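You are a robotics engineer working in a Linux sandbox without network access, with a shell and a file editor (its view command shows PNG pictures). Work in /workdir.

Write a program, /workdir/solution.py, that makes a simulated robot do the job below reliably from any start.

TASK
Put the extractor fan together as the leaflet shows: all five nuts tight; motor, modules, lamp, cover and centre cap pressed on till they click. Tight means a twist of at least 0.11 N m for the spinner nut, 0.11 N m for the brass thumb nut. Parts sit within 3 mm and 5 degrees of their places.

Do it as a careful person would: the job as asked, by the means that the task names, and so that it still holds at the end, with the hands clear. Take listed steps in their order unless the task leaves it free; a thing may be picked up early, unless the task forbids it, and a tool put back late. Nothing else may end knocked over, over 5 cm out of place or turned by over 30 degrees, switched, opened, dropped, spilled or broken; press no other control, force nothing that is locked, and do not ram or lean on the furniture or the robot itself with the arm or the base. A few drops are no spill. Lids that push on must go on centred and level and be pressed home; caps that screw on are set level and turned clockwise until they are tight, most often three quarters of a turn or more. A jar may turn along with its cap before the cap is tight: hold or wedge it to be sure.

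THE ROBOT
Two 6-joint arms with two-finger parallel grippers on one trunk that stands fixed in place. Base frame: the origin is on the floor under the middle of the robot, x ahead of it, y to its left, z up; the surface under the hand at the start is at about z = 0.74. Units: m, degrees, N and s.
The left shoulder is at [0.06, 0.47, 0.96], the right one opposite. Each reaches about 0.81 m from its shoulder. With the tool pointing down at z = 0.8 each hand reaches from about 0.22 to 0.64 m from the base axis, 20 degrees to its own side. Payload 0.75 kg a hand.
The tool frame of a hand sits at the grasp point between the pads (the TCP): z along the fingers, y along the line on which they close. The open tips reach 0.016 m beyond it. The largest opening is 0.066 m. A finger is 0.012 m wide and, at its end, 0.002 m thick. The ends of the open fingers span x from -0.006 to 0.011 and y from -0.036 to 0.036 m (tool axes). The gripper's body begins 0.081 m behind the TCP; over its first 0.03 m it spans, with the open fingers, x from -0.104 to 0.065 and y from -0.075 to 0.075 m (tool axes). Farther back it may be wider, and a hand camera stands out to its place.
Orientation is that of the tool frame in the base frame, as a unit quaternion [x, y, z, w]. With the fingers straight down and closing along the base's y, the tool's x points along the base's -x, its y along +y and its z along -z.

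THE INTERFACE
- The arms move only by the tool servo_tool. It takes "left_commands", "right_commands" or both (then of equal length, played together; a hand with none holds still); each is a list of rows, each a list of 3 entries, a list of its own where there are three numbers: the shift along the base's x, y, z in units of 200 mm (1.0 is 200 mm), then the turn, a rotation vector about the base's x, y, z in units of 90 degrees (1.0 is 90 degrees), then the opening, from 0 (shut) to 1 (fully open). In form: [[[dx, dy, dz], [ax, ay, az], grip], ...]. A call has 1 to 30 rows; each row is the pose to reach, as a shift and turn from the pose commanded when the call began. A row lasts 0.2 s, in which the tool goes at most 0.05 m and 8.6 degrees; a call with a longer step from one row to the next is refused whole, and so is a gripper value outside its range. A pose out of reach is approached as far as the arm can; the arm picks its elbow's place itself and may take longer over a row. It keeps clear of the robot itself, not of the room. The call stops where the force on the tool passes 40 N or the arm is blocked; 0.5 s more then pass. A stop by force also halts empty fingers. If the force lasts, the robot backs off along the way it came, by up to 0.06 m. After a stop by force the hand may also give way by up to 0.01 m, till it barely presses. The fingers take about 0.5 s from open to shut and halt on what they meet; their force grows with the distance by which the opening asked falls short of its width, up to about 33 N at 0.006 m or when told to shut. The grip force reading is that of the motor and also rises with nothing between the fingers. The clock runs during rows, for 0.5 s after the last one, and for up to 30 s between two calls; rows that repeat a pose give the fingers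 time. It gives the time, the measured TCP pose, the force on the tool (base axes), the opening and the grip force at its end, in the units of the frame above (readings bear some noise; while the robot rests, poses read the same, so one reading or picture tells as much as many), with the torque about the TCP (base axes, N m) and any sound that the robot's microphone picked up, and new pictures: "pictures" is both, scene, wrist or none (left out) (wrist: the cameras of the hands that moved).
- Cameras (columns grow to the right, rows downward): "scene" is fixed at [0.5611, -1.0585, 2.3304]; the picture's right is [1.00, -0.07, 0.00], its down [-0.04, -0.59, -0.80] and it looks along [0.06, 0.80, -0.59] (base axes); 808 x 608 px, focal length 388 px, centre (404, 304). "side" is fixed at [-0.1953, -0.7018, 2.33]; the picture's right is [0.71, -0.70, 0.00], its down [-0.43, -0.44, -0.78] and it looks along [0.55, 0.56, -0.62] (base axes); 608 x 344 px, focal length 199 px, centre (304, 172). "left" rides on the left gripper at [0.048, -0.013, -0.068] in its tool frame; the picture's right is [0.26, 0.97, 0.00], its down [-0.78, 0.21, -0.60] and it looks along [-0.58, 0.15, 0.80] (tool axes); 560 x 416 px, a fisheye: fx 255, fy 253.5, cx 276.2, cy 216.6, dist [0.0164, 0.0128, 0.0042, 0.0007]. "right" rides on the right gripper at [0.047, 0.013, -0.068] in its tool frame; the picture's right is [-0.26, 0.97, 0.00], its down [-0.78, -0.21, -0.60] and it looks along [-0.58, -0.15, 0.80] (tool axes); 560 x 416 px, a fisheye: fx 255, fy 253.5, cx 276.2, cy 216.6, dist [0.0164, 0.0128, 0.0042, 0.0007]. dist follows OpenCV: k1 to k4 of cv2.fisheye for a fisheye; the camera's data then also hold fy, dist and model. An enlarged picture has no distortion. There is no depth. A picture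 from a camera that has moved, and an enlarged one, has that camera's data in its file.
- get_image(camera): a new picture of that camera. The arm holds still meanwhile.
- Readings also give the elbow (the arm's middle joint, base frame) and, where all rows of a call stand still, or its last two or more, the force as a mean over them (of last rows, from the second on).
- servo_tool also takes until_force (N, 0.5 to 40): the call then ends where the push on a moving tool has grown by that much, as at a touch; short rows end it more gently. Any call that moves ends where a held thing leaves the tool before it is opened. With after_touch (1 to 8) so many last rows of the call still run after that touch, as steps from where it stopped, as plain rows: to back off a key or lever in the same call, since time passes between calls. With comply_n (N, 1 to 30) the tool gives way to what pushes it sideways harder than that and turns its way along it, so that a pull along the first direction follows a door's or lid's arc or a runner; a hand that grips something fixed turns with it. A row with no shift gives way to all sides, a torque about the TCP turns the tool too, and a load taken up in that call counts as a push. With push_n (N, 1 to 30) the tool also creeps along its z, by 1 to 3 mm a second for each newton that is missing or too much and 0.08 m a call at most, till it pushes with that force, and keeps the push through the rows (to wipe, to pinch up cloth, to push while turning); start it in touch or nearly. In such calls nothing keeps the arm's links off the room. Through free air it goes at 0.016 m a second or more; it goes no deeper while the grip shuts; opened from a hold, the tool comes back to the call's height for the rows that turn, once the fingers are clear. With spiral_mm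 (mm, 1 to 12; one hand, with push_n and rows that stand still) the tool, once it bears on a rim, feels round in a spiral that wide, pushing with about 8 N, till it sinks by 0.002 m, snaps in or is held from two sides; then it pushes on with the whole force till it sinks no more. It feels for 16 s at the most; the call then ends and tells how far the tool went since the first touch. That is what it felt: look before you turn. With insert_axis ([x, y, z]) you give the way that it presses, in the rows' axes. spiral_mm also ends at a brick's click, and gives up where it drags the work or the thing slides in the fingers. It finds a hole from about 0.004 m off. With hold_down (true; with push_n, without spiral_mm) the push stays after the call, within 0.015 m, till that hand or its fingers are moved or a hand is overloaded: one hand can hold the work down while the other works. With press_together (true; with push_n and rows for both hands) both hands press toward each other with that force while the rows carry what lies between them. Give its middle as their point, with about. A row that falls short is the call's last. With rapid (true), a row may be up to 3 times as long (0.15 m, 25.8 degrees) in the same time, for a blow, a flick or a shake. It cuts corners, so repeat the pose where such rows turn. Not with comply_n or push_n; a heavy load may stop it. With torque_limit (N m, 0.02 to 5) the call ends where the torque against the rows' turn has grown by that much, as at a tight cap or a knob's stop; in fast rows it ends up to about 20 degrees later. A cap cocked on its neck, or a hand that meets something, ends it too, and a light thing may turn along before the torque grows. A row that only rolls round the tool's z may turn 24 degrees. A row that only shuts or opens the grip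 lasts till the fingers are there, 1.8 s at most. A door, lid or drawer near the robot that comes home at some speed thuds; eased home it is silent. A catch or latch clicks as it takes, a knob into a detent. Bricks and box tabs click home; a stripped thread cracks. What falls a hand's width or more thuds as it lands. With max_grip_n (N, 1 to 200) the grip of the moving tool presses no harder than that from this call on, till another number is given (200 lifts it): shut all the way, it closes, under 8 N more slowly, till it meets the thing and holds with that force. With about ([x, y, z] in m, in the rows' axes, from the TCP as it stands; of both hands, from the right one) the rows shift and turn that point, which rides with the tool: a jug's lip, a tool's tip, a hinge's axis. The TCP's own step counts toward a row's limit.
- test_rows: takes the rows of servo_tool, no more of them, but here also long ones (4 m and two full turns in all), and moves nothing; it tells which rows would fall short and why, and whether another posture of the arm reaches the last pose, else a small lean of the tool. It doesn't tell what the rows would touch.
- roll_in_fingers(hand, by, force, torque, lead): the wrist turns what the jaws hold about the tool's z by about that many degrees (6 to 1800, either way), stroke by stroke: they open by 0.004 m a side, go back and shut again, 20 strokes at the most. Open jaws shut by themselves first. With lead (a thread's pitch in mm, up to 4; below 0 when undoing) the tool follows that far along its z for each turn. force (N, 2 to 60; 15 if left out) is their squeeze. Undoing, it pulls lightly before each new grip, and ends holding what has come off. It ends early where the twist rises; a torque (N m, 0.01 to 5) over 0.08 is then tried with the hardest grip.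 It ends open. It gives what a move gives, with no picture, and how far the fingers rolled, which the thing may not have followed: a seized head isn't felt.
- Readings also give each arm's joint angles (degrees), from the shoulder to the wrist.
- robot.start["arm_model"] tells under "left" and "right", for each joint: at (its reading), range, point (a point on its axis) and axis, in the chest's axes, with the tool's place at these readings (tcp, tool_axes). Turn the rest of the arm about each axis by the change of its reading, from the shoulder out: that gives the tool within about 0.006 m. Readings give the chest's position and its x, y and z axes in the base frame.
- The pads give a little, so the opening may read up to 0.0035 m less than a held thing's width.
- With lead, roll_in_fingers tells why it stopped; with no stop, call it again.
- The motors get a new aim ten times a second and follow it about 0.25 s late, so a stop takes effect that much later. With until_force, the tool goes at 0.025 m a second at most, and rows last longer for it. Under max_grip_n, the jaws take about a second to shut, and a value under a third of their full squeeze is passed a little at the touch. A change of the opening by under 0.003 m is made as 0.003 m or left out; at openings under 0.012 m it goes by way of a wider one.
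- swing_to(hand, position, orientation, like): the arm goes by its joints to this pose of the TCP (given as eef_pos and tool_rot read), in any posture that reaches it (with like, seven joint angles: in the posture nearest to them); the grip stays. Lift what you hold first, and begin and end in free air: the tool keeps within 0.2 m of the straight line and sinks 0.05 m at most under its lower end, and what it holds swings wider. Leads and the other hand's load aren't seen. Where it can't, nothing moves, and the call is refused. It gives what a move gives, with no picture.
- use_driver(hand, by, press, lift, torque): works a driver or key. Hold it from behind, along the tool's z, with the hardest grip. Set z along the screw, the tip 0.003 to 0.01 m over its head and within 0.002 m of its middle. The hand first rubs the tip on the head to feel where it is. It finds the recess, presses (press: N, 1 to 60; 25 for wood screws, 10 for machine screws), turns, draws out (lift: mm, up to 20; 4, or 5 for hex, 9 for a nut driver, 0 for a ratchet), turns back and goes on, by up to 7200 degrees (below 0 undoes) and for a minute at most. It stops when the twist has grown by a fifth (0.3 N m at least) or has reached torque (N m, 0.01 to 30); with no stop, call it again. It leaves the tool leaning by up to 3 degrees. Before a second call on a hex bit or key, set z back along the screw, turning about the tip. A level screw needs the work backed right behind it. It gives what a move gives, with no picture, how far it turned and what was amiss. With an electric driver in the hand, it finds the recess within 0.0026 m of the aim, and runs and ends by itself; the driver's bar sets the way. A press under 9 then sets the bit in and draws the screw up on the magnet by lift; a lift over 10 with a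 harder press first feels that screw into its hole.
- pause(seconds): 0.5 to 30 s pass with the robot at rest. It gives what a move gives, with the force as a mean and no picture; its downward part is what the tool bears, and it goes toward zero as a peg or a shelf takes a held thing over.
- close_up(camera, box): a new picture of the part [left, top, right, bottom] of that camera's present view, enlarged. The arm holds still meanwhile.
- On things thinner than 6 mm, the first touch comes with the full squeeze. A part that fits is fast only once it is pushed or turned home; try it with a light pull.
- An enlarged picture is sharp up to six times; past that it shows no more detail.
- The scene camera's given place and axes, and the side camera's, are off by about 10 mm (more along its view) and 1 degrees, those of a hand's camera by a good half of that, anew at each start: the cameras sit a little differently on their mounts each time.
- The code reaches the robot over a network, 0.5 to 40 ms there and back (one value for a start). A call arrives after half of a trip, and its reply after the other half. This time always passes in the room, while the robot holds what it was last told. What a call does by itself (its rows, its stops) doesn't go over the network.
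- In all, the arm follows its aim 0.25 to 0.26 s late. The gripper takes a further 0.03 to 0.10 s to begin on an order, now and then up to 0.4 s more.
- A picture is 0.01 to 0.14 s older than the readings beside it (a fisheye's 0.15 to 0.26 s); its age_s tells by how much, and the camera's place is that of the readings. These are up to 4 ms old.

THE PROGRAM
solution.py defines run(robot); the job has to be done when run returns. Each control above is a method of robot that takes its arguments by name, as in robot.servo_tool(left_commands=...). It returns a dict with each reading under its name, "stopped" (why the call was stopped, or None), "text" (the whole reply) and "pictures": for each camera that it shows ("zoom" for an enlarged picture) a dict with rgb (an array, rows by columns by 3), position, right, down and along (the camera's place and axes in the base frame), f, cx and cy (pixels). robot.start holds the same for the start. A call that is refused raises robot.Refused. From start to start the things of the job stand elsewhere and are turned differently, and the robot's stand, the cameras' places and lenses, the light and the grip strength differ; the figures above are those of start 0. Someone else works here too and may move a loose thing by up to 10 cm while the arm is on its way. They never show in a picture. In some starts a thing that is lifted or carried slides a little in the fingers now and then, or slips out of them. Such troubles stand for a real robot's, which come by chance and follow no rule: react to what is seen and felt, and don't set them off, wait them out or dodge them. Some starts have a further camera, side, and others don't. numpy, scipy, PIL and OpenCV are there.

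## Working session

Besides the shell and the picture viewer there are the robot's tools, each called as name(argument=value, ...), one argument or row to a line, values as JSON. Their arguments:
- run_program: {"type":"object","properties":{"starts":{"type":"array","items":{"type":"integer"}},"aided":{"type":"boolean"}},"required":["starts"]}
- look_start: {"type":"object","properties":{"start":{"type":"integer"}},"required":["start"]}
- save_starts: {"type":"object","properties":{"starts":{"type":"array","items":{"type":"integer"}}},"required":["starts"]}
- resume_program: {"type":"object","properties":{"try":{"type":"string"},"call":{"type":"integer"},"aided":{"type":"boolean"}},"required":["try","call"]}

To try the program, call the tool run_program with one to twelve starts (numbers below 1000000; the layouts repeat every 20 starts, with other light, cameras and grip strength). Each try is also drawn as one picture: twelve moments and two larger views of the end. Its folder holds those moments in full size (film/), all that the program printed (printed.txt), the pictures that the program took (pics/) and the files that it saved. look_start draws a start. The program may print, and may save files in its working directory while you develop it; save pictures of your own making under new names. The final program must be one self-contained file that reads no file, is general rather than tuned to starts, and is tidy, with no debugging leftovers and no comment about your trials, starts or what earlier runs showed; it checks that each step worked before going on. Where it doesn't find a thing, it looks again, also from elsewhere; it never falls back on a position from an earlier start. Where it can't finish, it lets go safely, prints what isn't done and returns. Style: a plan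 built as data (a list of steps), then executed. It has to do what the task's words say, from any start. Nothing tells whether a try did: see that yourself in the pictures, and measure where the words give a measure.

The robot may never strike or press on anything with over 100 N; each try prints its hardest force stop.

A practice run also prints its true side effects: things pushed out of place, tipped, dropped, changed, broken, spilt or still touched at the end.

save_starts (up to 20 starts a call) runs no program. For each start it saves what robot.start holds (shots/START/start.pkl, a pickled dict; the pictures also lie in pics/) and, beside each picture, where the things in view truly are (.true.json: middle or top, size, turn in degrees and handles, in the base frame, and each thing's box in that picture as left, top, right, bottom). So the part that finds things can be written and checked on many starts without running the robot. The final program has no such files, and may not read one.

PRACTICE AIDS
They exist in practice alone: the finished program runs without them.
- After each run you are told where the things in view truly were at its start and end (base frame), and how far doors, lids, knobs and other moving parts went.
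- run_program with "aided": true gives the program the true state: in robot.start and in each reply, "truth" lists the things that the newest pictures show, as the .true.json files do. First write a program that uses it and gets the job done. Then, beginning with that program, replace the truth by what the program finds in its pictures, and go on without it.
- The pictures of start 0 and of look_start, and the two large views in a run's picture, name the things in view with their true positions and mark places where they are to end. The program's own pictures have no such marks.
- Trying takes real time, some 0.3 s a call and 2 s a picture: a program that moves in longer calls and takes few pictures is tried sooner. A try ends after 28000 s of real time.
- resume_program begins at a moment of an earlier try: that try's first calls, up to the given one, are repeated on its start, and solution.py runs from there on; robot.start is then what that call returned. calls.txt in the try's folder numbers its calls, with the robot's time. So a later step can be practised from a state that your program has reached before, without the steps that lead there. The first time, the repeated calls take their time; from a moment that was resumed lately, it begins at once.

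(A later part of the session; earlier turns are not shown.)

View /workdir/pics/a.png

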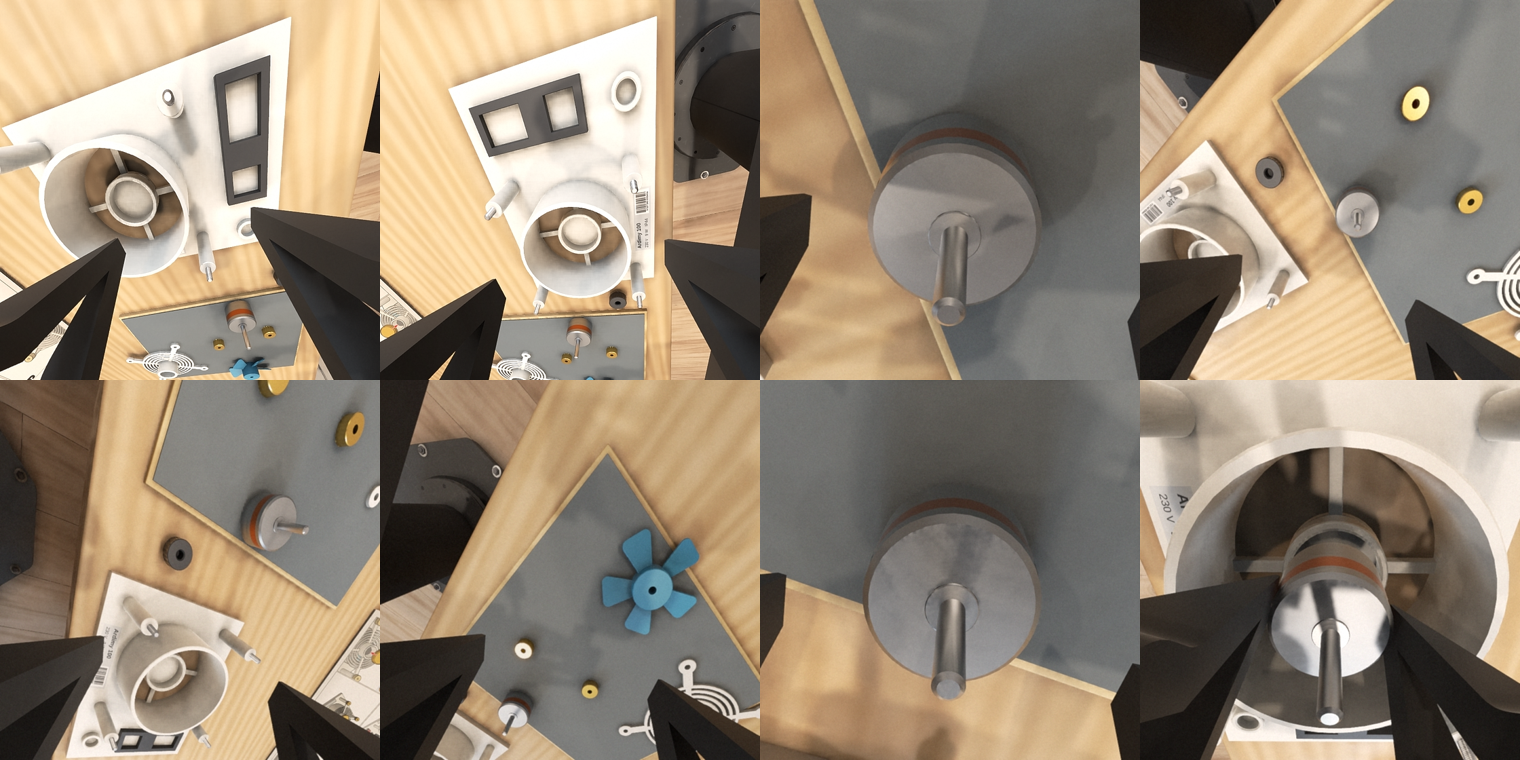

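run_program(
  starts=[232,233,234,235,236,237,238,239,244,248,255,259],
)

```text
start 232: the program ran to its end; ended at 1198 s after 824 calls; force stops 0; side effects: none; picture: runs/061_start232/film.png
truly, at the start (base frame, m): fan housing middle [0.437, -0.012, 0.779], turned -113.0 degrees; impeller middle [0.359, 0.343, 0.761], turned 157.0 degrees; fan grille middle [0.573, 0.365, 0.761], turned -28.0 degrees; fan motor middle [0.36, 0.23, 0.78], turned 15.0 degrees; spinner nut middle [0.311, 0.179, 0.758], turned -71.0 degrees; timer module middle [0.484, -0.198, 0.764], turned -59.0 degrees; humidity sensor middle [0.531, -0.255, 0.764], turned 33.0 degrees; pilot lamp middle [0.494, -0.452, 0.761], turned 133.0 degrees; terminal cover middle [0.329, -0.303, 0.767], turned 170.0 degrees; brass thumb nut middle [0.528, 0.158, 0.755], turned 149.0 degrees; brass thumb nut middle [0.391, 0.435, 0.755], turned 78.0 degrees; brass thumb nut middle [0.568, -0.211, 0.755], turned 63.0 degrees; brass thumb nut middle [0.383, -0.208, 0.755], turned -2.0 degrees; brass centre cap middle [0.387, -0.46, 0.752], turned 82.0 degrees; fan parts board middle [0.426, 0.297, 0.744], turned -96.0 degrees; fan fittings board middle [0.428, -0.318, 0.744], turned -93.0 degrees
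truly, at the end (base frame, m): fan housing middle [0.325, -0.029, 0.779], turned -89.0 degrees; impeller middle [0.324, 0.003, 0.789], turned 129.0 degrees; fan grille middle [0.325, 0.0, 0.816], turned -89.0 degrees; fan motor middle [0.324, 0.001, 0.778], turned 0.0 degrees; spinner nut middle [0.324, 0.001, 0.81], turned -18.0 degrees; timer module middle [0.368, -0.104, 0.765], turned -89.0 degrees; pilot lamp middle [0.268, -0.106, 0.762], turned -152.0 degrees; terminal cover middle [0.346, -0.104, 0.768], turned 91.0 degrees; brass thumb nut middle [0.265, 0.058, 0.815], turned -121.0 degrees; brass thumb nut middle [0.381, 0.06, 0.815], turned 38.0 degrees; brass thumb nut middle [0.383, -0.056, 0.815], turned 81.0 degrees; brass thumb nut middle [0.268, -0.058, 0.815], turned -137.0 degrees; brass centre cap middle [0.325, 0.0, 0.83], turned -169.0 degrees; fan fittings board middle [0.428, -0.318, 0.744], turned -93.0 degrees; fan parts board middle [0.426, 0.297, 0.744], turned -96.0 degrees
done: take over the arms
done: calibrate the left arm
done: find the leaflet
done: find the left board
done: calibrate the right arm
done: find the right board
done: find the parts
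done: bring the housing within reach
done: press the motor in
done: put the impeller on
done: tighten the spinner nut
done: press the lamp in
done: press the humidity sensor in
done: press the timer in
done: press the cover on
done: put the grille on
done: tighten thumb nut 1
done: tighten thumb nut 2
done: tighten thumb nut 3
done: tighten thumb nut 4
done: press the centre cap on
done: clear the left hand
done: clear the right hand

start 233: the program ran to its end; ended at 1136 s after 749 calls; force stops 0; side effects: none; picture: runs/061_start233/film.png
truly, at the start (base frame, m): fan housing middle [0.442, -0.018, 0.779], turned -104.0 degrees; impeller middle [0.337, 0.275, 0.761], turned -96.0 degrees; fan grille middle [0.548, 0.353, 0.761], turned 103.0 degrees; fan motor middle [0.322, 0.176, 0.78], turned -171.0 degrees; spinner nut middle [0.408, 0.359, 0.758], turned -69.0 degrees; timer module middle [0.305, -0.348, 0.764], turned 28.0 degrees; humidity sensor middle [0.551, -0.202, 0.764], turned 101.0 degrees; pilot lamp middle [0.482, -0.294, 0.761], turned -129.0 degrees; terminal cover middle [0.564, -0.343, 0.767], turned -125.0 degrees; brass thumb nut middle [0.546, 0.237, 0.755], turned 93.0 degrees; brass thumb nut middle [0.467, 0.176, 0.755], turned -84.0 degrees; brass thumb nut middle [0.315, -0.43, 0.755], turned -100.0 degrees; brass thumb nut middle [0.386, -0.289, 0.755], turned 47.0 degrees; brass centre cap middle [0.535, -0.435, 0.756], turned -19.0 degrees; fan parts board middle [0.438, 0.279, 0.744], turned -89.0 degrees; fan fittings board middle [0.419, -0.333, 0.744], turned -87.0 degrees
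truly, at the end (base frame, m): fan housing middle [0.329, -0.006, 0.779], turned -97.0 degrees; impeller middle [0.332, 0.022, 0.789], turned -121.0 degrees; fan grille middle [0.333, 0.024, 0.816], turned 83.0 degrees; fan motor middle [0.333, 0.024, 0.778], turned 168.0 degrees; spinner nut middle [0.333, 0.024, 0.81], turned 1.0 degrees; timer module middle [0.361, -0.087, 0.765], turned 83.0 degrees; humidity sensor middle [0.311, -0.08, 0.765], turned 173.0 degrees; pilot lamp middle [0.262, -0.074, 0.762], turned -91.0 degrees; terminal cover middle [0.339, -0.084, 0.768], turned -97.0 degrees; brass thumb nut middle [0.282, 0.089, 0.815], turned 43.0 degrees; brass thumb nut middle [0.397, 0.074, 0.815], turned -119.0 degrees; brass thumb nut middle [0.383, -0.041, 0.815], turned -81.0 degrees; brass thumb nut middle [0.268, -0.027, 0.815], turned -96.0 degrees; brass centre cap middle [0.333, 0.024, 0.83], turned 34.0 degrees; fan fittings board middle [0.419, -0.333, 0.744], turned -87.0 degrees; fan parts board middle [0.438, 0.279, 0.744], turned -89.0 degrees
done: take over the arms
done: calibrate the left arm
done: find the leaflet
done: find the left board
done: calibrate the right arm
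done: find the right board
done: find the parts
done: bring the housing within reach
done: press the motor in
done: put the impeller on
done: tighten the spinner nut
done: press the lamp in
done: press the humidity sensor in
done: press the timer in
done: press the cover on
done: put the grille on
done: tighten thumb nut 1
done: tighten thumb nut 2
done: tighten thumb nut 3
done: tighten thumb nut 4
done: press the centre cap on
done: clear the left hand
done: clear the right hand

start 234: the program ran to its end; ended at 1259 s after 830 calls; force stops 0; side effects: none; picture: runs/061_start234/film.png
truly, at the start (base frame, m): fan housing middle [0.476, -0.044, 0.779], turned 87.0 degrees; impeller middle [0.317, 0.353, 0.761], turned -48.0 degrees; fan grille middle [0.576, 0.358, 0.76], turned -6.0 degrees; fan motor middle [0.441, 0.246, 0.78], turned -104.0 degrees; spinner nut middle [0.589, 0.194, 0.758], turned 172.0 degrees; timer module middle [0.518, -0.49, 0.751], turned -63.0 degrees; humidity sensor middle [0.39, -0.212, 0.764], turned -174.0 degrees; pilot lamp middle [0.426, -0.166, 0.747], turned -179.0 degrees; terminal cover middle [0.587, -0.364, 0.766], turned 103.0 degrees; brass thumb nut middle [0.41, 0.183, 0.755], turned -161.0 degrees; brass thumb nut middle [0.339, 0.224, 0.755], turned -114.0 degrees; brass thumb nut middle [0.325, -0.432, 0.755], turned -173.0 degrees; brass thumb nut middle [0.507, -0.274, 0.755], turned 47.0 degrees; brass centre cap middle [0.441, -0.358, 0.756], turned -64.0 degrees; fan fittings board middle [0.428, -0.323, 0.744], turned -90.0 degrees; fan parts board middle [0.424, 0.273, 0.744], turned -79.0 degrees
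truly, at the end (base frame, m): fan housing middle [0.319, -0.018, 0.779], turned -84.0 degrees; impeller middle [0.317, 0.01, 0.789], turned -81.0 degrees; fan grille middle [0.317, 0.011, 0.816], turned -84.0 degrees; fan motor middle [0.317, 0.012, 0.778], turned -144.0 degrees; spinner nut middle [0.317, 0.012, 0.81], turned 118.0 degrees; timer module middle [0.369, -0.09, 0.765], turned 95.0 degrees; humidity sensor middle [0.319, -0.095, 0.765], turned -174.0 degrees; pilot lamp middle [0.269, -0.1, 0.762], turned -12.0 degrees; terminal cover middle [0.347, -0.092, 0.768], turned -85.0 degrees; brass thumb nut middle [0.369, 0.075, 0.815], turned 121.0 degrees; brass thumb nut middle [0.253, 0.064, 0.815], turned -108.0 degrees; brass thumb nut middle [0.264, -0.052, 0.815], turned -62.0 degrees; brass thumb nut middle [0.38, -0.04, 0.815], turned 83.0 degrees; brass centre cap middle [0.317, 0.011, 0.83], turned -14.0 degrees; fan fittings board middle [0.428, -0.323, 0.744], turned -90.0 degrees; fan parts board middle [0.424, 0.273, 0.744], turned -79.0 degrees
done: take over the arms
done: calibrate the left arm
done: find the leaflet
done: find the left board
done: calibrate the right arm
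done: find the right board
done: find the parts
done: bring the housing within reach
done: press the motor in
done: put the impeller on
done: tighten the spinner nut
done: press the lamp in
done: press the humidity sensor in
done: press the timer in
done: press the cover on
done: put the grille on
done: tighten thumb nut 1
done: tighten thumb nut 2
done: tighten thumb nut 3
done: tighten thumb nut 4
done: press the centre cap on
done: clear the left hand
done: clear the right hand

start 235: the program ran to its end; ended at 337 s after 209 calls; force stops 0; side effects: xf spinner is still touched; picture: runs/061_start235/film.png
truly, at the start (base frame, m): fan housing middle [0.425, -0.103, 0.779], turned 97.0 degrees; impeller middle [0.348, 0.237, 0.761], turned -85.0 degrees; fan grille middle [0.496, 0.309, 0.761], turned 132.0 degrees; fan motor middle [0.338, 0.134, 0.78], turned -88.0 degrees; spinner nut middle [0.486, 0.062, 0.758], turned -66.0 degrees; timer module middle [0.29, -0.471, 0.764], turned 78.0 degrees; humidity sensor middle [0.481, -0.356, 0.764], turned -21.0 degrees; pilot lamp middle [0.271, -0.509, 0.761], turned 4.0 degrees; terminal cover middle [0.375, -0.537, 0.767], turned 168.0 degrees; brass thumb nut middle [0.313, 0.326, 0.75], turned 179.0 degrees; brass thumb nut middle [0.56, 0.195, 0.755], turned -82.0 degrees; brass thumb nut middle [0.53, -0.289, 0.755], turned -28.0 degrees; brass thumb nut middle [0.59, -0.292, 0.746], turned 169.0 degrees; brass centre cap middle [0.446, -0.435, 0.756], turned -28.0 degrees; fan parts board middle [0.433, 0.191, 0.744], turned -85.0 degrees; fan fittings board middle [0.421, -0.418, 0.744], turned -93.0 degrees
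truly, at the end (base frame, m): fan housing middle [0.328, -0.079, 0.779], turned -80.0 degrees; impeller middle [0.324, -0.05, 0.789], turned -12.0 degrees; fan grille middle [0.496, 0.309, 0.761], turned 132.0 degrees; fan motor middle [0.323, -0.049, 0.778], turned 136.0 degrees; spinner nut middle [0.319, -0.048, 0.93], turned -69.0 degrees; timer module middle [0.29, -0.471, 0.764], turned 78.0 degrees; humidity sensor middle [0.481, -0.356, 0.764], turned -21.0 degrees; pilot lamp middle [0.271, -0.509, 0.761], turned 4.0 degrees; terminal cover middle [0.375, -0.537, 0.767], turned 168.0 degrees; brass thumb nut middle [0.312, 0.325, 0.75], turned 180.0 degrees; brass thumb nut middle [0.56, 0.195, 0.755], turned -82.0 degrees; brass thumb nut middle [0.53, -0.289, 0.755], turned -28.0 degrees; brass thumb nut middle [0.59, -0.292, 0.746], turned 169.0 degrees; brass centre cap middle [0.446, -0.435, 0.756], turned -28.0 degrees; fan fittings board middle [0.421, -0.418, 0.744], turned -93.0 degrees; fan parts board middle [0.433, 0.191, 0.744], turned -85.0 degrees
done: take over the arms
done: calibrate the left arm
done: find the leaflet
done: find the left board
done: calibrate the right arm
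done: find the right board
done: find the parts
done: bring the housing within reach
motor: the left hand cannot put the motor on as it holds it; trying again
done: press the motor in
done: put the impeller on
spinner nut: the left hand has no free way; trying again
spinner nut: there is no room to put the spinner nut down; trying again
spinner nut: there is no room to put the spinner nut down; trying again
spinner nut: there is no room to put the spinner nut down; trying again
spinner nut: there is no room to put the spinner nut down; trying again
spinner nut: there is no room to put the spinner nut down; trying again
spinner nut: there is no room to put the spinner nut down; trying again
spinner nut: there is no room to put the spinner nut down; trying again
tighten the spinner nut: the spinner nut could not be fitted
spinner nut: there is no room to put the spinner nut down; trying again
spinner nut: there is no room to put the spinner nut down; trying again
spinner nut: there is no room to put the spinner nut down; trying again
spinner nut: there is no room to put the spinner nut down; trying again
spinner nut: there is no room to put the spinner nut down; trying again
spinner nut: there is no room to put the spinner nut down; trying again
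spinner nut: there is no room to put the spinner nut down; trying again
spinner nut: there is no room to put the spinner nut down; trying again
tighten the spinner nut: the spinner nut could not be fitted
clear the left hand: there is no room to put the spinner nut down
clear the left hand: there is no room to put the spinner nut down
done: clear the right hand
not done: tighten the spinner nut; press the lamp in; press the humidity sensor in; press the timer in; press the cover on; put the grille on; tighten thumb nut 1; tighten thumb nut 2; tighten thumb nut 3; tighten thumb nut 4; press the centre cap on; clear the left hand

start 236: the program ran to its end; ended at 1194 s after 796 calls; force stops 0; side effects: none; picture: runs/061_start236/film.png
truly, at the start (base frame, m): fan housing middle [0.399, 0.012, 0.779], turned -5.0 degrees; impeller middle [0.325, 0.331, 0.761], turned 70.0 degrees; fan grille middle [0.53, 0.5, 0.761], turned 25.0 degrees; fan motor middle [0.467, 0.313, 0.78], turned 165.0 degrees; spinner nut middle [0.533, 0.272, 0.758], turned -61.0 degrees; timer module middle [0.49, -0.292, 0.764], turned 169.0 degrees; humidity sensor middle [0.479, -0.121, 0.751], turned -125.0 degrees; pilot lamp middle [0.535, -0.227, 0.761], turned -126.0 degrees; terminal cover middle [0.321, -0.412, 0.767], turned -129.0 degrees; brass thumb nut middle [0.442, 0.207, 0.746], turned 32.0 degrees; brass thumb nut middle [0.412, 0.434, 0.755], turned -27.0 degrees; brass thumb nut middle [0.415, -0.346, 0.755], turned -53.0 degrees; brass thumb nut middle [0.529, -0.34, 0.755], turned 29.0 degrees; brass centre cap middle [0.352, -0.31, 0.756], turned -89.0 degrees; fan parts board middle [0.383, 0.397, 0.744], turned -88.0 degrees;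 fan fittings board middle [0.389, -0.282, 0.744], turned -89.0 degrees
truly, at the end (base frame, m): fan housing middle [0.305, -0.016, 0.779], turned -83.0 degrees; impeller middle [0.303, 0.015, 0.789], turned 36.0 degrees; fan grille middle [0.301, 0.013, 0.816], turned -84.0 degrees; fan motor middle [0.302, 0.014, 0.778], turned 127.0 degrees; spinner nut middle [0.302, 0.014, 0.81], turned 85.0 degrees; timer module middle [0.355, -0.086, 0.765], turned -84.0 degrees; humidity sensor middle [0.306, -0.092, 0.765], turned -83.0 degrees; pilot lamp middle [0.256, -0.098, 0.762], turned -89.0 degrees; terminal cover middle [0.334, -0.089, 0.768], turned 96.0 degrees; brass thumb nut middle [0.352, 0.079, 0.815], turned -2.0 degrees; brass thumb nut middle [0.237, 0.065, 0.815], turned -32.0 degrees; brass thumb nut middle [0.251, -0.05, 0.815], turned 148.0 degrees; brass thumb nut middle [0.366, -0.037, 0.815], turned 37.0 degrees; brass centre cap middle [0.301, 0.013, 0.83], turned -54.0 degrees; fan parts board middle [0.383, 0.397, 0.744], turned -88.0 degrees; fan fittings board middle [0.389, -0.282, 0.744], turned -89.0 degrees
done: take over the arms
done: calibrate the left arm
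done: find the leaflet
done: find the left board
done: calibrate the right arm
done: find the right board
done: find the parts
done: bring the housing within reach
done: press the motor in
done: put the impeller on
done: tighten the spinner nut
done: press the lamp in
done: press the humidity sensor in
done: press the timer in
done: press the cover on
done: put the grille on
done: tighten thumb nut 1
done: tighten thumb nut 2
done: tighten thumb nut 3
done: tighten thumb nut 4
done: press the centre cap on
done: clear the left hand
done: clear the right hand

start 237: the program ran to its end; ended at 1256 s after 847 calls; force stops 0; side effects: none; picture: runs/061_start237/film.png
truly, at the start (base frame, m): fan housing middle [0.413, 0.119, 0.779], turned -101.0 degrees; impeller middle [0.326, 0.523, 0.761], turned -122.0 degrees; fan grille middle [0.499, 0.464, 0.761], turned -68.0 degrees; fan motor middle [0.274, 0.333, 0.78], turned -47.0 degrees; spinner nut middle [0.343, 0.32, 0.758], turned -60.0 degrees; timer module middle [0.292, -0.108, 0.764], turned 18.0 degrees; humidity sensor middle [0.327, -0.208, 0.764], turned 121.0 degrees; pilot lamp middle [0.502, -0.147, 0.761], turned 149.0 degrees; terminal cover middle [0.408, -0.354, 0.767], turned 61.0 degrees; brass thumb nut middle [0.386, 0.356, 0.755], turned -9.0 degrees; brass thumb nut middle [0.482, 0.342, 0.755], turned -130.0 degrees; brass thumb nut middle [0.416, -0.076, 0.75], turned 36.0 degrees; brass centre cap middle [0.36, -0.141, 0.756], turned -149.0 degrees; fan parts board middle [0.362, 0.423, 0.744], turned -93.0 degrees; fan fittings board middle [0.373, -0.222, 0.744], turned -88.0 degrees; fan leaflet middle [0.708, 0.127, 0.873], turned -78.0 degrees
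truly, at the end (base frame, m): fan housing middle [0.329, 0.037, 0.779], turned -8.0 degrees; impeller middle [0.3, 0.04, 0.789], turned -31.0 degrees; fan grille middle [0.3, 0.042, 0.816], turned -8.0 degrees; fan motor middle [0.299, 0.041, 0.778], turned 99.0 degrees; spinner nut middle [0.299, 0.041, 0.81], turned -156.0 degrees; pilot lamp middle [0.396, -0.031, 0.762], turned -84.0 degrees; terminal cover middle [0.407, 0.046, 0.768], turned 172.0 degrees; brass thumb nut middle [0.249, 0.107, 0.815], turned 42.0 degrees; brass thumb nut middle [0.234, -0.008, 0.815], turned 52.0 degrees; brass thumb nut middle [0.348, -0.024, 0.815], turned -146.0 degrees; brass thumb nut middle [0.364, 0.091, 0.815], turned 173.0 degrees; brass centre cap middle [0.3, 0.042, 0.83], turned -128.0 degrees; fan parts board middle [0.362, 0.423, 0.744], turned -93.0 degrees; fan fittings board middle [0.373, -0.222, 0.744], turned -88.0 degrees
done: take over the arms
done: calibrate the left arm
done: find the leaflet
done: find the left board
done: calibrate the right arm
done: find the right board
done: find the parts
done: bring the housing within reach
done: press the motor in
done: put the impeller on
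done: tighten the spinner nut
done: press the lamp in
done: press the humidity sensor in
done: press the timer in
done: press the cover on
done: put the grille on
done: tighten thumb nut 1
done: tighten thumb nut 2
done: tighten thumb nut 3
done: tighten thumb nut 4
done: press the centre cap on
done: clear the left hand
done: clear the right hand

start 238: the program ran to its end; ended at 1227 s after 832 calls; force stops 0; side effects: none; picture: runs/061_start238/film.png
truly, at the start (base frame, m): fan housing middle [0.427, 0.021, 0.779], turned 159.0 degrees; impeller middle [0.419, 0.207, 0.758], turned -80.0 degrees; fan grille middle [0.506, 0.419, 0.761], turned 77.0 degrees; fan motor middle [0.561, 0.21, 0.776], turned -170.0 degrees; spinner nut middle [0.299, 0.491, 0.758], turned 51.0 degrees; timer module middle [0.387, -0.185, 0.764], turned 158.0 degrees; humidity sensor middle [0.353, -0.309, 0.764], turned -125.0 degrees; pilot lamp middle [0.467, -0.418, 0.761], turned 102.0 degrees; terminal cover middle [0.504, -0.294, 0.767], turned -56.0 degrees; brass thumb nut middle [0.329, 0.259, 0.755], turned 20.0 degrees; brass thumb nut middle [0.365, 0.431, 0.755], turned -136.0 degrees; brass thumb nut middle [0.593, -0.188, 0.75], turned -98.0 degrees; brass thumb nut middle [0.401, -0.281, 0.755], turned 23.0 degrees; brass centre cap middle [0.353, -0.41, 0.756], turned -129.0 degrees; fan fittings board middle [0.425, -0.29, 0.744], turned -91.0 degrees; fan parts board middle [0.424, 0.36, 0.744], turned -90.0 degrees
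truly, at the end (base frame, m): fan housing middle [0.303, -0.013, 0.779], turned -92.0 degrees; impeller middle [0.304, 0.015, 0.789], turned -104.0 degrees; fan grille middle [0.305, 0.018, 0.816], turned -2.0 degrees; fan motor middle [0.305, 0.017, 0.778], turned 82.0 degrees; spinner nut middle [0.305, 0.017, 0.81], turned 166.0 degrees; timer module middle [0.342, -0.091, 0.765], turned 88.0 degrees; humidity sensor middle [0.292, -0.089, 0.765], turned -92.0 degrees; pilot lamp middle [0.242, -0.087, 0.762], turned 161.0 degrees; terminal cover middle [0.32, -0.09, 0.768], turned -92.0 degrees; brass thumb nut middle [0.365, 0.073, 0.815], turned -11.0 degrees; brass thumb nut middle [0.249, 0.077, 0.815], turned -151.0 degrees; brass thumb nut middle [0.36, -0.043, 0.815], turned -56.0 degrees; brass thumb nut middle [0.244, -0.039, 0.815], turned -111.0 degrees; brass centre cap middle [0.305, 0.018, 0.83], turned -85.0 degrees; fan parts board middle [0.424, 0.36, 0.744], turned -90.0 degrees; fan fittings board middle [0.425, -0.29, 0.744], turned -91.0 degrees
done: take over the arms
done: calibrate the left arm
done: find the leaflet
done: find the left board
done: calibrate the right arm
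done: find the right board
done: find the parts
done: bring the housing within reach
done: press the motor in
done: put the impeller on
done: tighten the spinner nut
done: press the lamp in
done: press the humidity sensor in
done: press the timer in
done: press the cover on
done: put the grille on
done: tighten thumb nut 1
done: tighten thumb nut 2
done: tighten thumb nut 3
done: tighten thumb nut 4
done: press the centre cap on
done: clear the left hand
done: clear the right hand

start 239: the program ran to its end; ended at 278 s after 169 calls; force stops 0; side effects: xf spinner is still touched; picture: runs/061_start239/film.png
truly, at the start (base frame, m): fan housing middle [0.418, 0.013, 0.779], turned -166.0 degrees; impeller middle [0.345, 0.45, 0.761], turned 112.0 degrees; fan grille middle [0.532, 0.427, 0.761], turned -10.0 degrees; fan motor middle [0.553, 0.157, 0.775], turned 91.0 degrees; spinner nut middle [0.327, 0.27, 0.758], turned -17.0 degrees; timer module middle [0.441, -0.235, 0.764], turned -161.0 degrees; humidity sensor middle [0.475, -0.353, 0.764], turned 145.0 degrees; pilot lamp middle [0.303, -0.458, 0.761], turned -105.0 degrees; terminal cover middle [0.539, -0.44, 0.767], turned 176.0 degrees; brass thumb nut middle [0.302, 0.359, 0.755], turned -77.0 degrees; brass thumb nut middle [0.534, 0.246, 0.755], turned 81.0 degrees; brass thumb nut middle [0.3, -0.343, 0.755], turned 158.0 degrees; brass thumb nut middle [0.566, -0.248, 0.755], turned -16.0 degrees; brass centre cap middle [0.355, -0.334, 0.756], turned 88.0 degrees; fan parts board middle [0.424, 0.33, 0.744], turned -97.0 degrees; fan fittings board middle [0.427, -0.357, 0.744], turned -96.0 degrees
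truly, at the end (base frame, m): fan housing middle [0.347, -0.013, 0.779], turned -82.0 degrees; impeller middle [0.343, 0.018, 0.789], turned 65.0 degrees; fan grille middle [0.532, 0.427, 0.761], turned -10.0 degrees; fan motor middle [0.343, 0.017, 0.778], turned 68.0 degrees; spinner nut middle [0.339, 0.017, 0.921], turned 81.0 degrees; timer module middle [0.441, -0.235, 0.764], turned -161.0 degrees; humidity sensor middle [0.475, -0.353, 0.764], turned 145.0 degrees; pilot lamp middle [0.303, -0.458, 0.761], turned -105.0 degrees; terminal cover middle [0.539, -0.44, 0.767], turned 176.0 degrees; brass thumb nut middle [0.302, 0.359, 0.755], turned -77.0 degrees; brass thumb nut middle [0.534, 0.246, 0.755], turned 81.0 degrees; brass thumb nut middle [0.3, -0.343, 0.755], turned 158.0 degrees; brass thumb nut middle [0.566, -0.248, 0.755], turned -16.0 degrees; brass centre cap middle [0.355, -0.334, 0.756], turned 88.0 degrees; fan fittings board middle [0.427, -0.357, 0.744], turned -96.0 degrees; fan parts board middle [0.424, 0.33, 0.744], turned -97.0 degrees
done: take over the arms
done: calibrate the left arm
done: find the leaflet
done: find the left board
done: calibrate the right arm
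done: find the right board
done: find the parts
done: bring the housing within reach
done: press the motor in
done: put the impeller on
spinner nut: there is no room to put the spinner nut down; trying again
spinner nut: there is no room to put the spinner nut down; trying again
spinner nut: there is no room to put the spinner nut down; trying again
spinner nut: there is no room to put the spinner nut down; trying again
spinner nut: there is no room to put the spinner nut down; trying again
spinner nut: there is no room to put the spinner nut down; trying again
spinner nut: there is no room to put the spinner nut down; trying again
spinner nut: there is no room to put the spinner nut down; trying again
tighten the spinner nut: the spinner nut could not be fitted
spinner nut: there is no room to put the spinner nut down; trying again
spinner nut: there is no room to put the spinner nut down; trying again
spinner nut: there is no room to put the spinner nut down; trying again
spinner nut: there is no room to put the spinner nut down; trying again
spinner nut: there is no room to put the spinner nut down; trying again
spinner nut: there is no room to put the spinner nut down; trying again
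spinner nut: there is no room to put the spinner nut down; trying again
spinner nut: there is no room to put the spinner nut down; trying again
tighten the spinner nut: the spinner nut could not be fitted
clear the left hand: there is no room to put the spinner nut down
clear the left hand: there is no room to put the spinner nut down
done: clear the right hand
not done: tighten the spinner nut; press the lamp in; press the humidity sensor in; press the timer in; press the cover on; put the grille on; tighten thumb nut 1; tighten thumb nut 2; tighten thumb nut 3; tighten thumb nut 4; press the centre cap on; clear the left hand

start 244: the program ran to its end; ended at 1614 s after 1022 calls; force stops 0; side effects: none; picture: runs/061_start244/film.png
truly, at the start (base frame, m): fan housing middle [0.441, 0.122, 0.779], turned -15.0 degrees; impeller middle [0.363, 0.561, 0.761], turned 69.0 degrees; fan grille middle [0.575, 0.505, 0.76], turned 179.0 degrees; fan motor middle [0.466, 0.332, 0.78], turned -166.0 degrees; spinner nut middle [0.276, 0.319, 0.753], turned -1.0 degrees; timer module middle [0.346, -0.305, 0.762], turned -137.0 degrees; humidity sensor middle [0.286, -0.291, 0.764], turned -178.0 degrees; pilot lamp middle [0.566, -0.101, 0.761], turned 33.0 degrees; terminal cover middle [0.509, -0.307, 0.764], turned 69.0 degrees; brass thumb nut middle [0.352, 0.442, 0.755], turned -75.0 degrees; brass thumb nut middle [0.389, 0.361, 0.755], turned 131.0 degrees; brass thumb nut middle [0.329, -0.172, 0.755], turned -175.0 degrees; brass thumb nut middle [0.59, -0.179, 0.746], turned -167.0 degrees; brass centre cap middle [0.474, -0.17, 0.756], turned 35.0 degrees; fan fittings board middle [0.419, -0.159, 0.744], turned -87.0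 degrees; fan parts board middle [0.413, 0.464, 0.744], turned -90.0 degrees
truly, at the end (base frame, m): fan housing middle [0.354, 0.207, 0.779], turned -18.0 degrees; impeller middle [0.327, 0.216, 0.789], turned -9.0 degrees; fan grille middle [0.326, 0.217, 0.816], turned 72.0 degrees; fan motor middle [0.325, 0.217, 0.778], turned 158.0 degrees; spinner nut middle [0.325, 0.217, 0.81], turned -121.0 degrees; pilot lamp middle [0.408, 0.129, 0.762], turned 59.0 degrees; terminal cover middle [0.432, 0.203, 0.768], turned 162.0 degrees; brass thumb nut middle [0.252, 0.18, 0.815], turned 134.0 degrees; brass thumb nut middle [0.399, 0.254, 0.815], turned 97.0 degrees; brass thumb nut middle [0.288, 0.29, 0.815], turned -127.0 degrees; brass thumb nut middle [0.363, 0.144, 0.815], turned 33.0 degrees; brass centre cap middle [0.326, 0.217, 0.83], turned 28.0 degrees; fan parts board middle [0.413, 0.464, 0.744], turned -90.0 degrees; fan fittings board middle [0.419, -0.159, 0.744], turned -87.0 degrees
done: take over the arms
done: calibrate the left arm
done: find the leaflet
done: find the left board
done: calibrate the right arm
done: find the right board
done: find the parts
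done: bring the housing within reach
done: press the motor in
done: put the impeller on
done: tighten the spinner nut
done: press the lamp in
done: press the humidity sensor in
done: press the timer in
done: press the cover on
done: put the grille on
thumb nut: the housing was not seen under the part; trying again
thumb nut: the thumb nut was not straight in the fingers; trying again
done: tighten thumb nut 1
done: tighten thumb nut 2
done: tighten thumb nut 3
done: tighten thumb nut 4
done: press the centre cap on
done: clear the left hand
done: clear the right hand

start 248: the program ran to its end; ended at 3199 s after 1864 calls; force stops 0; side effects: none; picture: runs/061_start248/film.png
truly, at the start (base frame, m): fan housing middle [0.464, 0.066, 0.779], turned 26.0 degrees; impeller middle [0.324, 0.452, 0.761], turned 88.0 degrees; fan grille middle [0.483, 0.551, 0.761], turned -151.0 degrees; fan motor middle [0.327, 0.362, 0.78], turned 173.0 degrees; spinner nut middle [0.585, 0.312, 0.753], turned -10.0 degrees; timer module middle [0.382, -0.219, 0.764], turned 28.0 degrees; humidity sensor middle [0.36, -0.278, 0.764], turned 117.0 degrees; pilot lamp middle [0.269, -0.169, 0.761], turned 98.0 degrees; terminal cover middle [0.396, -0.368, 0.765], turned 118.0 degrees; brass thumb nut middle [0.441, 0.361, 0.755], turned -50.0 degrees; brass thumb nut middle [0.545, 0.305, 0.755], turned -159.0 degrees; brass thumb nut middle [0.517, -0.278, 0.755], turned 7.0 degrees; brass thumb nut middle [0.553, -0.122, 0.755], turned -140.0 degrees; brass centre cap middle [0.591, -0.229, 0.747], turned -58.0 degrees; fan fittings board middle [0.411, -0.216, 0.744], turned -89.0 degrees; fan parts board middle [0.42, 0.409, 0.744], turned -88.0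 degrees
truly, at the end (base frame, m): fan housing middle [0.445, 0.079, 0.779], turned -1.0 degrees; impeller middle [0.414, 0.08, 0.789], turned 160.0 degrees; fan grille middle [0.416, 0.08, 0.816], turned -91.0 degrees; fan motor middle [0.415, 0.079, 0.778], turned -93.0 degrees; spinner nut middle [0.415, 0.079, 0.81], turned -119.0 degrees; timer module middle [0.522, 0.119, 0.765], turned 179.0 degrees; terminal cover middle [0.522, 0.097, 0.768], turned -1.0 degrees; brass thumb nut middle [0.472, 0.02, 0.815], turned 23.0 degrees; brass thumb nut middle [0.356, 0.022, 0.815], turned -49.0 degrees; brass thumb nut middle [0.485, 0.103, 0.756], turned 165.0 degrees; brass thumb nut middle [0.359, 0.138, 0.815], turned 79.0 degrees; brass centre cap middle [0.591, -0.229, 0.747], turned -58.0 degrees; fan parts board middle [0.421, 0.41, 0.744], turned -88.0 degrees; fan fittings board middle [0.411, -0.216, 0.744], turned -89.0 degrees
done: take over the arms
done: calibrate the left arm
done: find the leaflet
done: find the left board
done: calibrate the right arm
done: find the right board
done: find the parts
done: bring the housing within reach
motor: the left hand stopped: stopped in row 5 (left hand): the held thing left the tool; the commanded pose is now the measured one; trying again
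done: press the motor in
done: put the impeller on
done: tighten the spinner nut
done: press the lamp in
done: press the humidity sensor in
done: press the timer in
done: press the cover on
done: put the grille on
done: tighten thumb nut 1
done: tighten thumb nut 2
done: tighten thumb nut 3
thumb nut: the left hand stopped: stopped in row 18 (left hand): the held thing left the tool; the commanded pose is now the measured one; trying again
thumb nut: the thumb nut is not in its place; trying again
thumb nut: no hand can take the thumb nut; trying again
thumb nut: no hand can take the thumb nut; trying again
thumb nut: no hand can take the thumb nut; trying again
thumb nut: no hand can take the thumb nut; trying again
thumb nut: no hand can take the thumb nut; trying again
thumb nut: no hand can take the thumb nut; trying again
tighten thumb nut 4: the thumb nut could not be fitted
thumb nut: no hand can take the thumb nut; trying again
thumb nut: no hand can take the thumb nut; trying again
thumb nut: no hand can take the thumb nut; trying again
thumb nut: no hand can take the thumb nut; trying again
thumb nut: no hand can take the thumb nut; trying again
thumb nut: no hand can take the thumb nut; trying again
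thumb nut: no hand can take the thumb nut; trying again
thumb nut: no hand can take the thumb nut; trying again
tighten thumb nut 4: the thumb nut could not be fitted
done: clear the left hand
done: clear the right hand
not done: tighten thumb nut 4; press the centre cap on

start 255: the program ran to its end; ended at 296 s after 182 calls; force stops 0; side effects: xf spinner is still touched; picture: runs/061_start255/film.png
truly, at the start (base frame, m): fan housing middle [0.425, -0.103, 0.779], turned 97.0 degrees; impeller middle [0.348, 0.237, 0.761], turned -85.0 degrees; fan grille middle [0.496, 0.309, 0.761], turned 132.0 degrees; fan motor middle [0.338, 0.134, 0.78], turned -88.0 degrees; spinner nut middle [0.486, 0.062, 0.758], turned -66.0 degrees; timer module middle [0.29, -0.471, 0.764], turned 78.0 degrees; humidity sensor middle [0.481, -0.357, 0.764], turned -21.0 degrees; pilot lamp middle [0.27, -0.509, 0.761], turned 4.0 degrees; terminal cover middle [0.375, -0.537, 0.767], turned 168.0 degrees; brass thumb nut middle [0.313, 0.325, 0.75], turned 179.0 degrees; brass thumb nut middle [0.56, 0.195, 0.755], turned -82.0 degrees; brass thumb nut middle [0.53, -0.289, 0.755], turned -28.0 degrees; brass thumb nut middle [0.59, -0.292, 0.746], turned 169.0 degrees; brass centre cap middle [0.446, -0.435, 0.756], turned -28.0 degrees; fan parts board middle [0.433, 0.191, 0.744], turned -85.0 degrees; fan fittings board middle [0.421, -0.418, 0.744], turned -93.0 degrees
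truly, at the end (base frame, m): fan housing middle [0.325, -0.076, 0.779], turned -79.0 degrees; impeller middle [0.318, -0.047, 0.789], turned 167.0 degrees; fan grille middle [0.496, 0.309, 0.761], turned 132.0 degrees; fan motor middle [0.319, -0.047, 0.778], turned -94.0 degrees; spinner nut middle [0.465, 0.082, 0.908], turned -68.0 degrees; timer module middle [0.29, -0.471, 0.764], turned 78.0 degrees; humidity sensor middle [0.481, -0.357, 0.764], turned -21.0 degrees; pilot lamp middle [0.27, -0.509, 0.761], turned 4.0 degrees; terminal cover middle [0.375, -0.537, 0.767], turned 168.0 degrees; brass thumb nut middle [0.313, 0.325, 0.75], turned 179.0 degrees; brass thumb nut middle [0.56, 0.195, 0.755], turned -82.0 degrees; brass thumb nut middle [0.53, -0.289, 0.755], turned -28.0 degrees; brass thumb nut middle [0.59, -0.292, 0.746], turned 169.0 degrees; brass centre cap middle [0.446, -0.435, 0.756], turned -28.0 degrees; fan parts board middle [0.433, 0.191, 0.744], turned -85.0 degrees; fan fittings board middle [0.421, -0.418, 0.744], turned -93.0 degrees
done: take over the arms
done: calibrate the left arm
done: find the leaflet
done: find the left board
done: calibrate the right arm
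done: find the right board
done: find the parts
done: bring the housing within reach
done: press the motor in
done: put the impeller on
spinner nut: the left hand has no free way; trying again
spinner nut: there is no room to put the spinner nut down; trying again
spinner nut: there is no room to put the spinner nut down; trying again
spinner nut: there is no room to put the spinner nut down; trying again
spinner nut: there is no room to put the spinner nut down; trying again
spinner nut: there is no room to put the spinner nut down; trying again
spinner nut: there is no room to put the spinner nut down; trying again
spinner nut: there is no room to put the spinner nut down; trying again
tighten the spinner nut: the spinner nut could not be fitted
spinner nut: there is no room to put the spinner nut down; trying again
spinner nut: there is no room to put the spinner nut down; trying again
spinner nut: there is no room to put the spinner nut down; trying again
spinner nut: there is no room to put the spinner nut down; trying again
spinner nut: there is no room to put the spinner nut down; trying again
spinner nut: there is no room to put the spinner nut down; trying again
spinner nut: there is no room to put the spinner nut down; trying again
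spinner nut: there is no room to put the spinner nut down; trying again
tighten the spinner nut: the spinner nut could not be fitted
clear the left hand: there is no room to put the spinner nut down
clear the left hand: there is no room to put the spinner nut down
done: clear the right hand
not done: tighten the spinner nut; press the lamp in; press the humidity sensor in; press the timer in; press the cover on; put the grille on; tighten thumb nut 1; tighten thumb nut 2; tighten thumb nut 3; tighten thumb nut 4; press the centre cap on; clear the left hand

start 259: the program ran to its end; ended at 1267 s after 866 calls; force stops 0; side effects: none; picture: runs/061_start259/film.png
truly, at the start (base frame, m): fan housing middle [0.418, 0.013, 0.779], turned -166.0 degrees; impeller middle [0.345, 0.45, 0.761], turned 112.0 degrees; fan grille middle [0.532, 0.427, 0.761], turned -10.0 degrees; fan motor middle [0.553, 0.157, 0.775], turned 91.0 degrees; spinner nut middle [0.327, 0.27, 0.758], turned -17.0 degrees; timer module middle [0.441, -0.235, 0.764], turned -161.0 degrees; humidity sensor middle [0.475, -0.353, 0.764], turned 145.0 degrees; pilot lamp middle [0.303, -0.458, 0.761], turned -105.0 degrees; terminal cover middle [0.539, -0.44, 0.767], turned 176.0 degrees; brass thumb nut middle [0.302, 0.359, 0.755], turned -77.0 degrees; brass thumb nut middle [0.534, 0.246, 0.755], turned 81.0 degrees; brass thumb nut middle [0.3, -0.343, 0.755], turned 158.0 degrees; brass thumb nut middle [0.566, -0.248, 0.755], turned -16.0 degrees; brass centre cap middle [0.355, -0.334, 0.756], turned 88.0 degrees; fan fittings board middle [0.427, -0.357, 0.744], turned -96.0 degrees; fan leaflet middle [0.718, -0.091, 0.873], turned -91.0 degrees
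truly, at the end (base frame, m): fan housing middle [0.334, -0.002, 0.779], turned -88.0 degrees; impeller middle [0.334, 0.029, 0.789], turned 61.0 degrees; fan grille middle [0.333, 0.027, 0.816], turned -88.0 degrees; fan motor middle [0.333, 0.028, 0.778], turned -30.0 degrees; spinner nut middle [0.333, 0.028, 0.81], turned -180.0 degrees; timer module middle [0.379, -0.076, 0.765], turned -88.0 degrees; humidity sensor middle [0.329, -0.078, 0.765], turned -177.0 degrees; pilot lamp middle [0.279, -0.08, 0.762], turned -44.0 degrees; terminal cover middle [0.357, -0.077, 0.768], turned -88.0 degrees; brass thumb nut middle [0.389, 0.089, 0.815], turned -115.0 degrees; brass thumb nut middle [0.273, 0.084, 0.815], turned 80.0 degrees; brass thumb nut middle [0.393, -0.027, 0.815], turned 1.0 degrees; brass thumb nut middle [0.277, -0.032, 0.815], turned 66.0 degrees; brass centre cap middle [0.333, 0.027, 0.83], turned 120.0 degrees; fan fittings board middle [0.427, -0.357, 0.744], turned -96.0 degrees; fan parts board middle [0.424, 0.33, 0.744], turned -97.0 degrees
done: take over the arms
done: calibrate the left arm
done: find the leaflet
done: find the left board
done: calibrate the right arm
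done: find the right board
done: find the parts
done: bring the housing within reach
done: press the motor in
done: put the impeller on
done: tighten the spinner nut
done: press the lamp in
done: press the humidity sensor in
done: press the timer in
done: press the cover on
done: put the grille on
done: tighten thumb nut 1
done: tighten thumb nut 2
done: tighten thumb nut 3
done: tighten thumb nut 4
done: press the centre cap on
done: clear the left hand
done: clear the right hand
```

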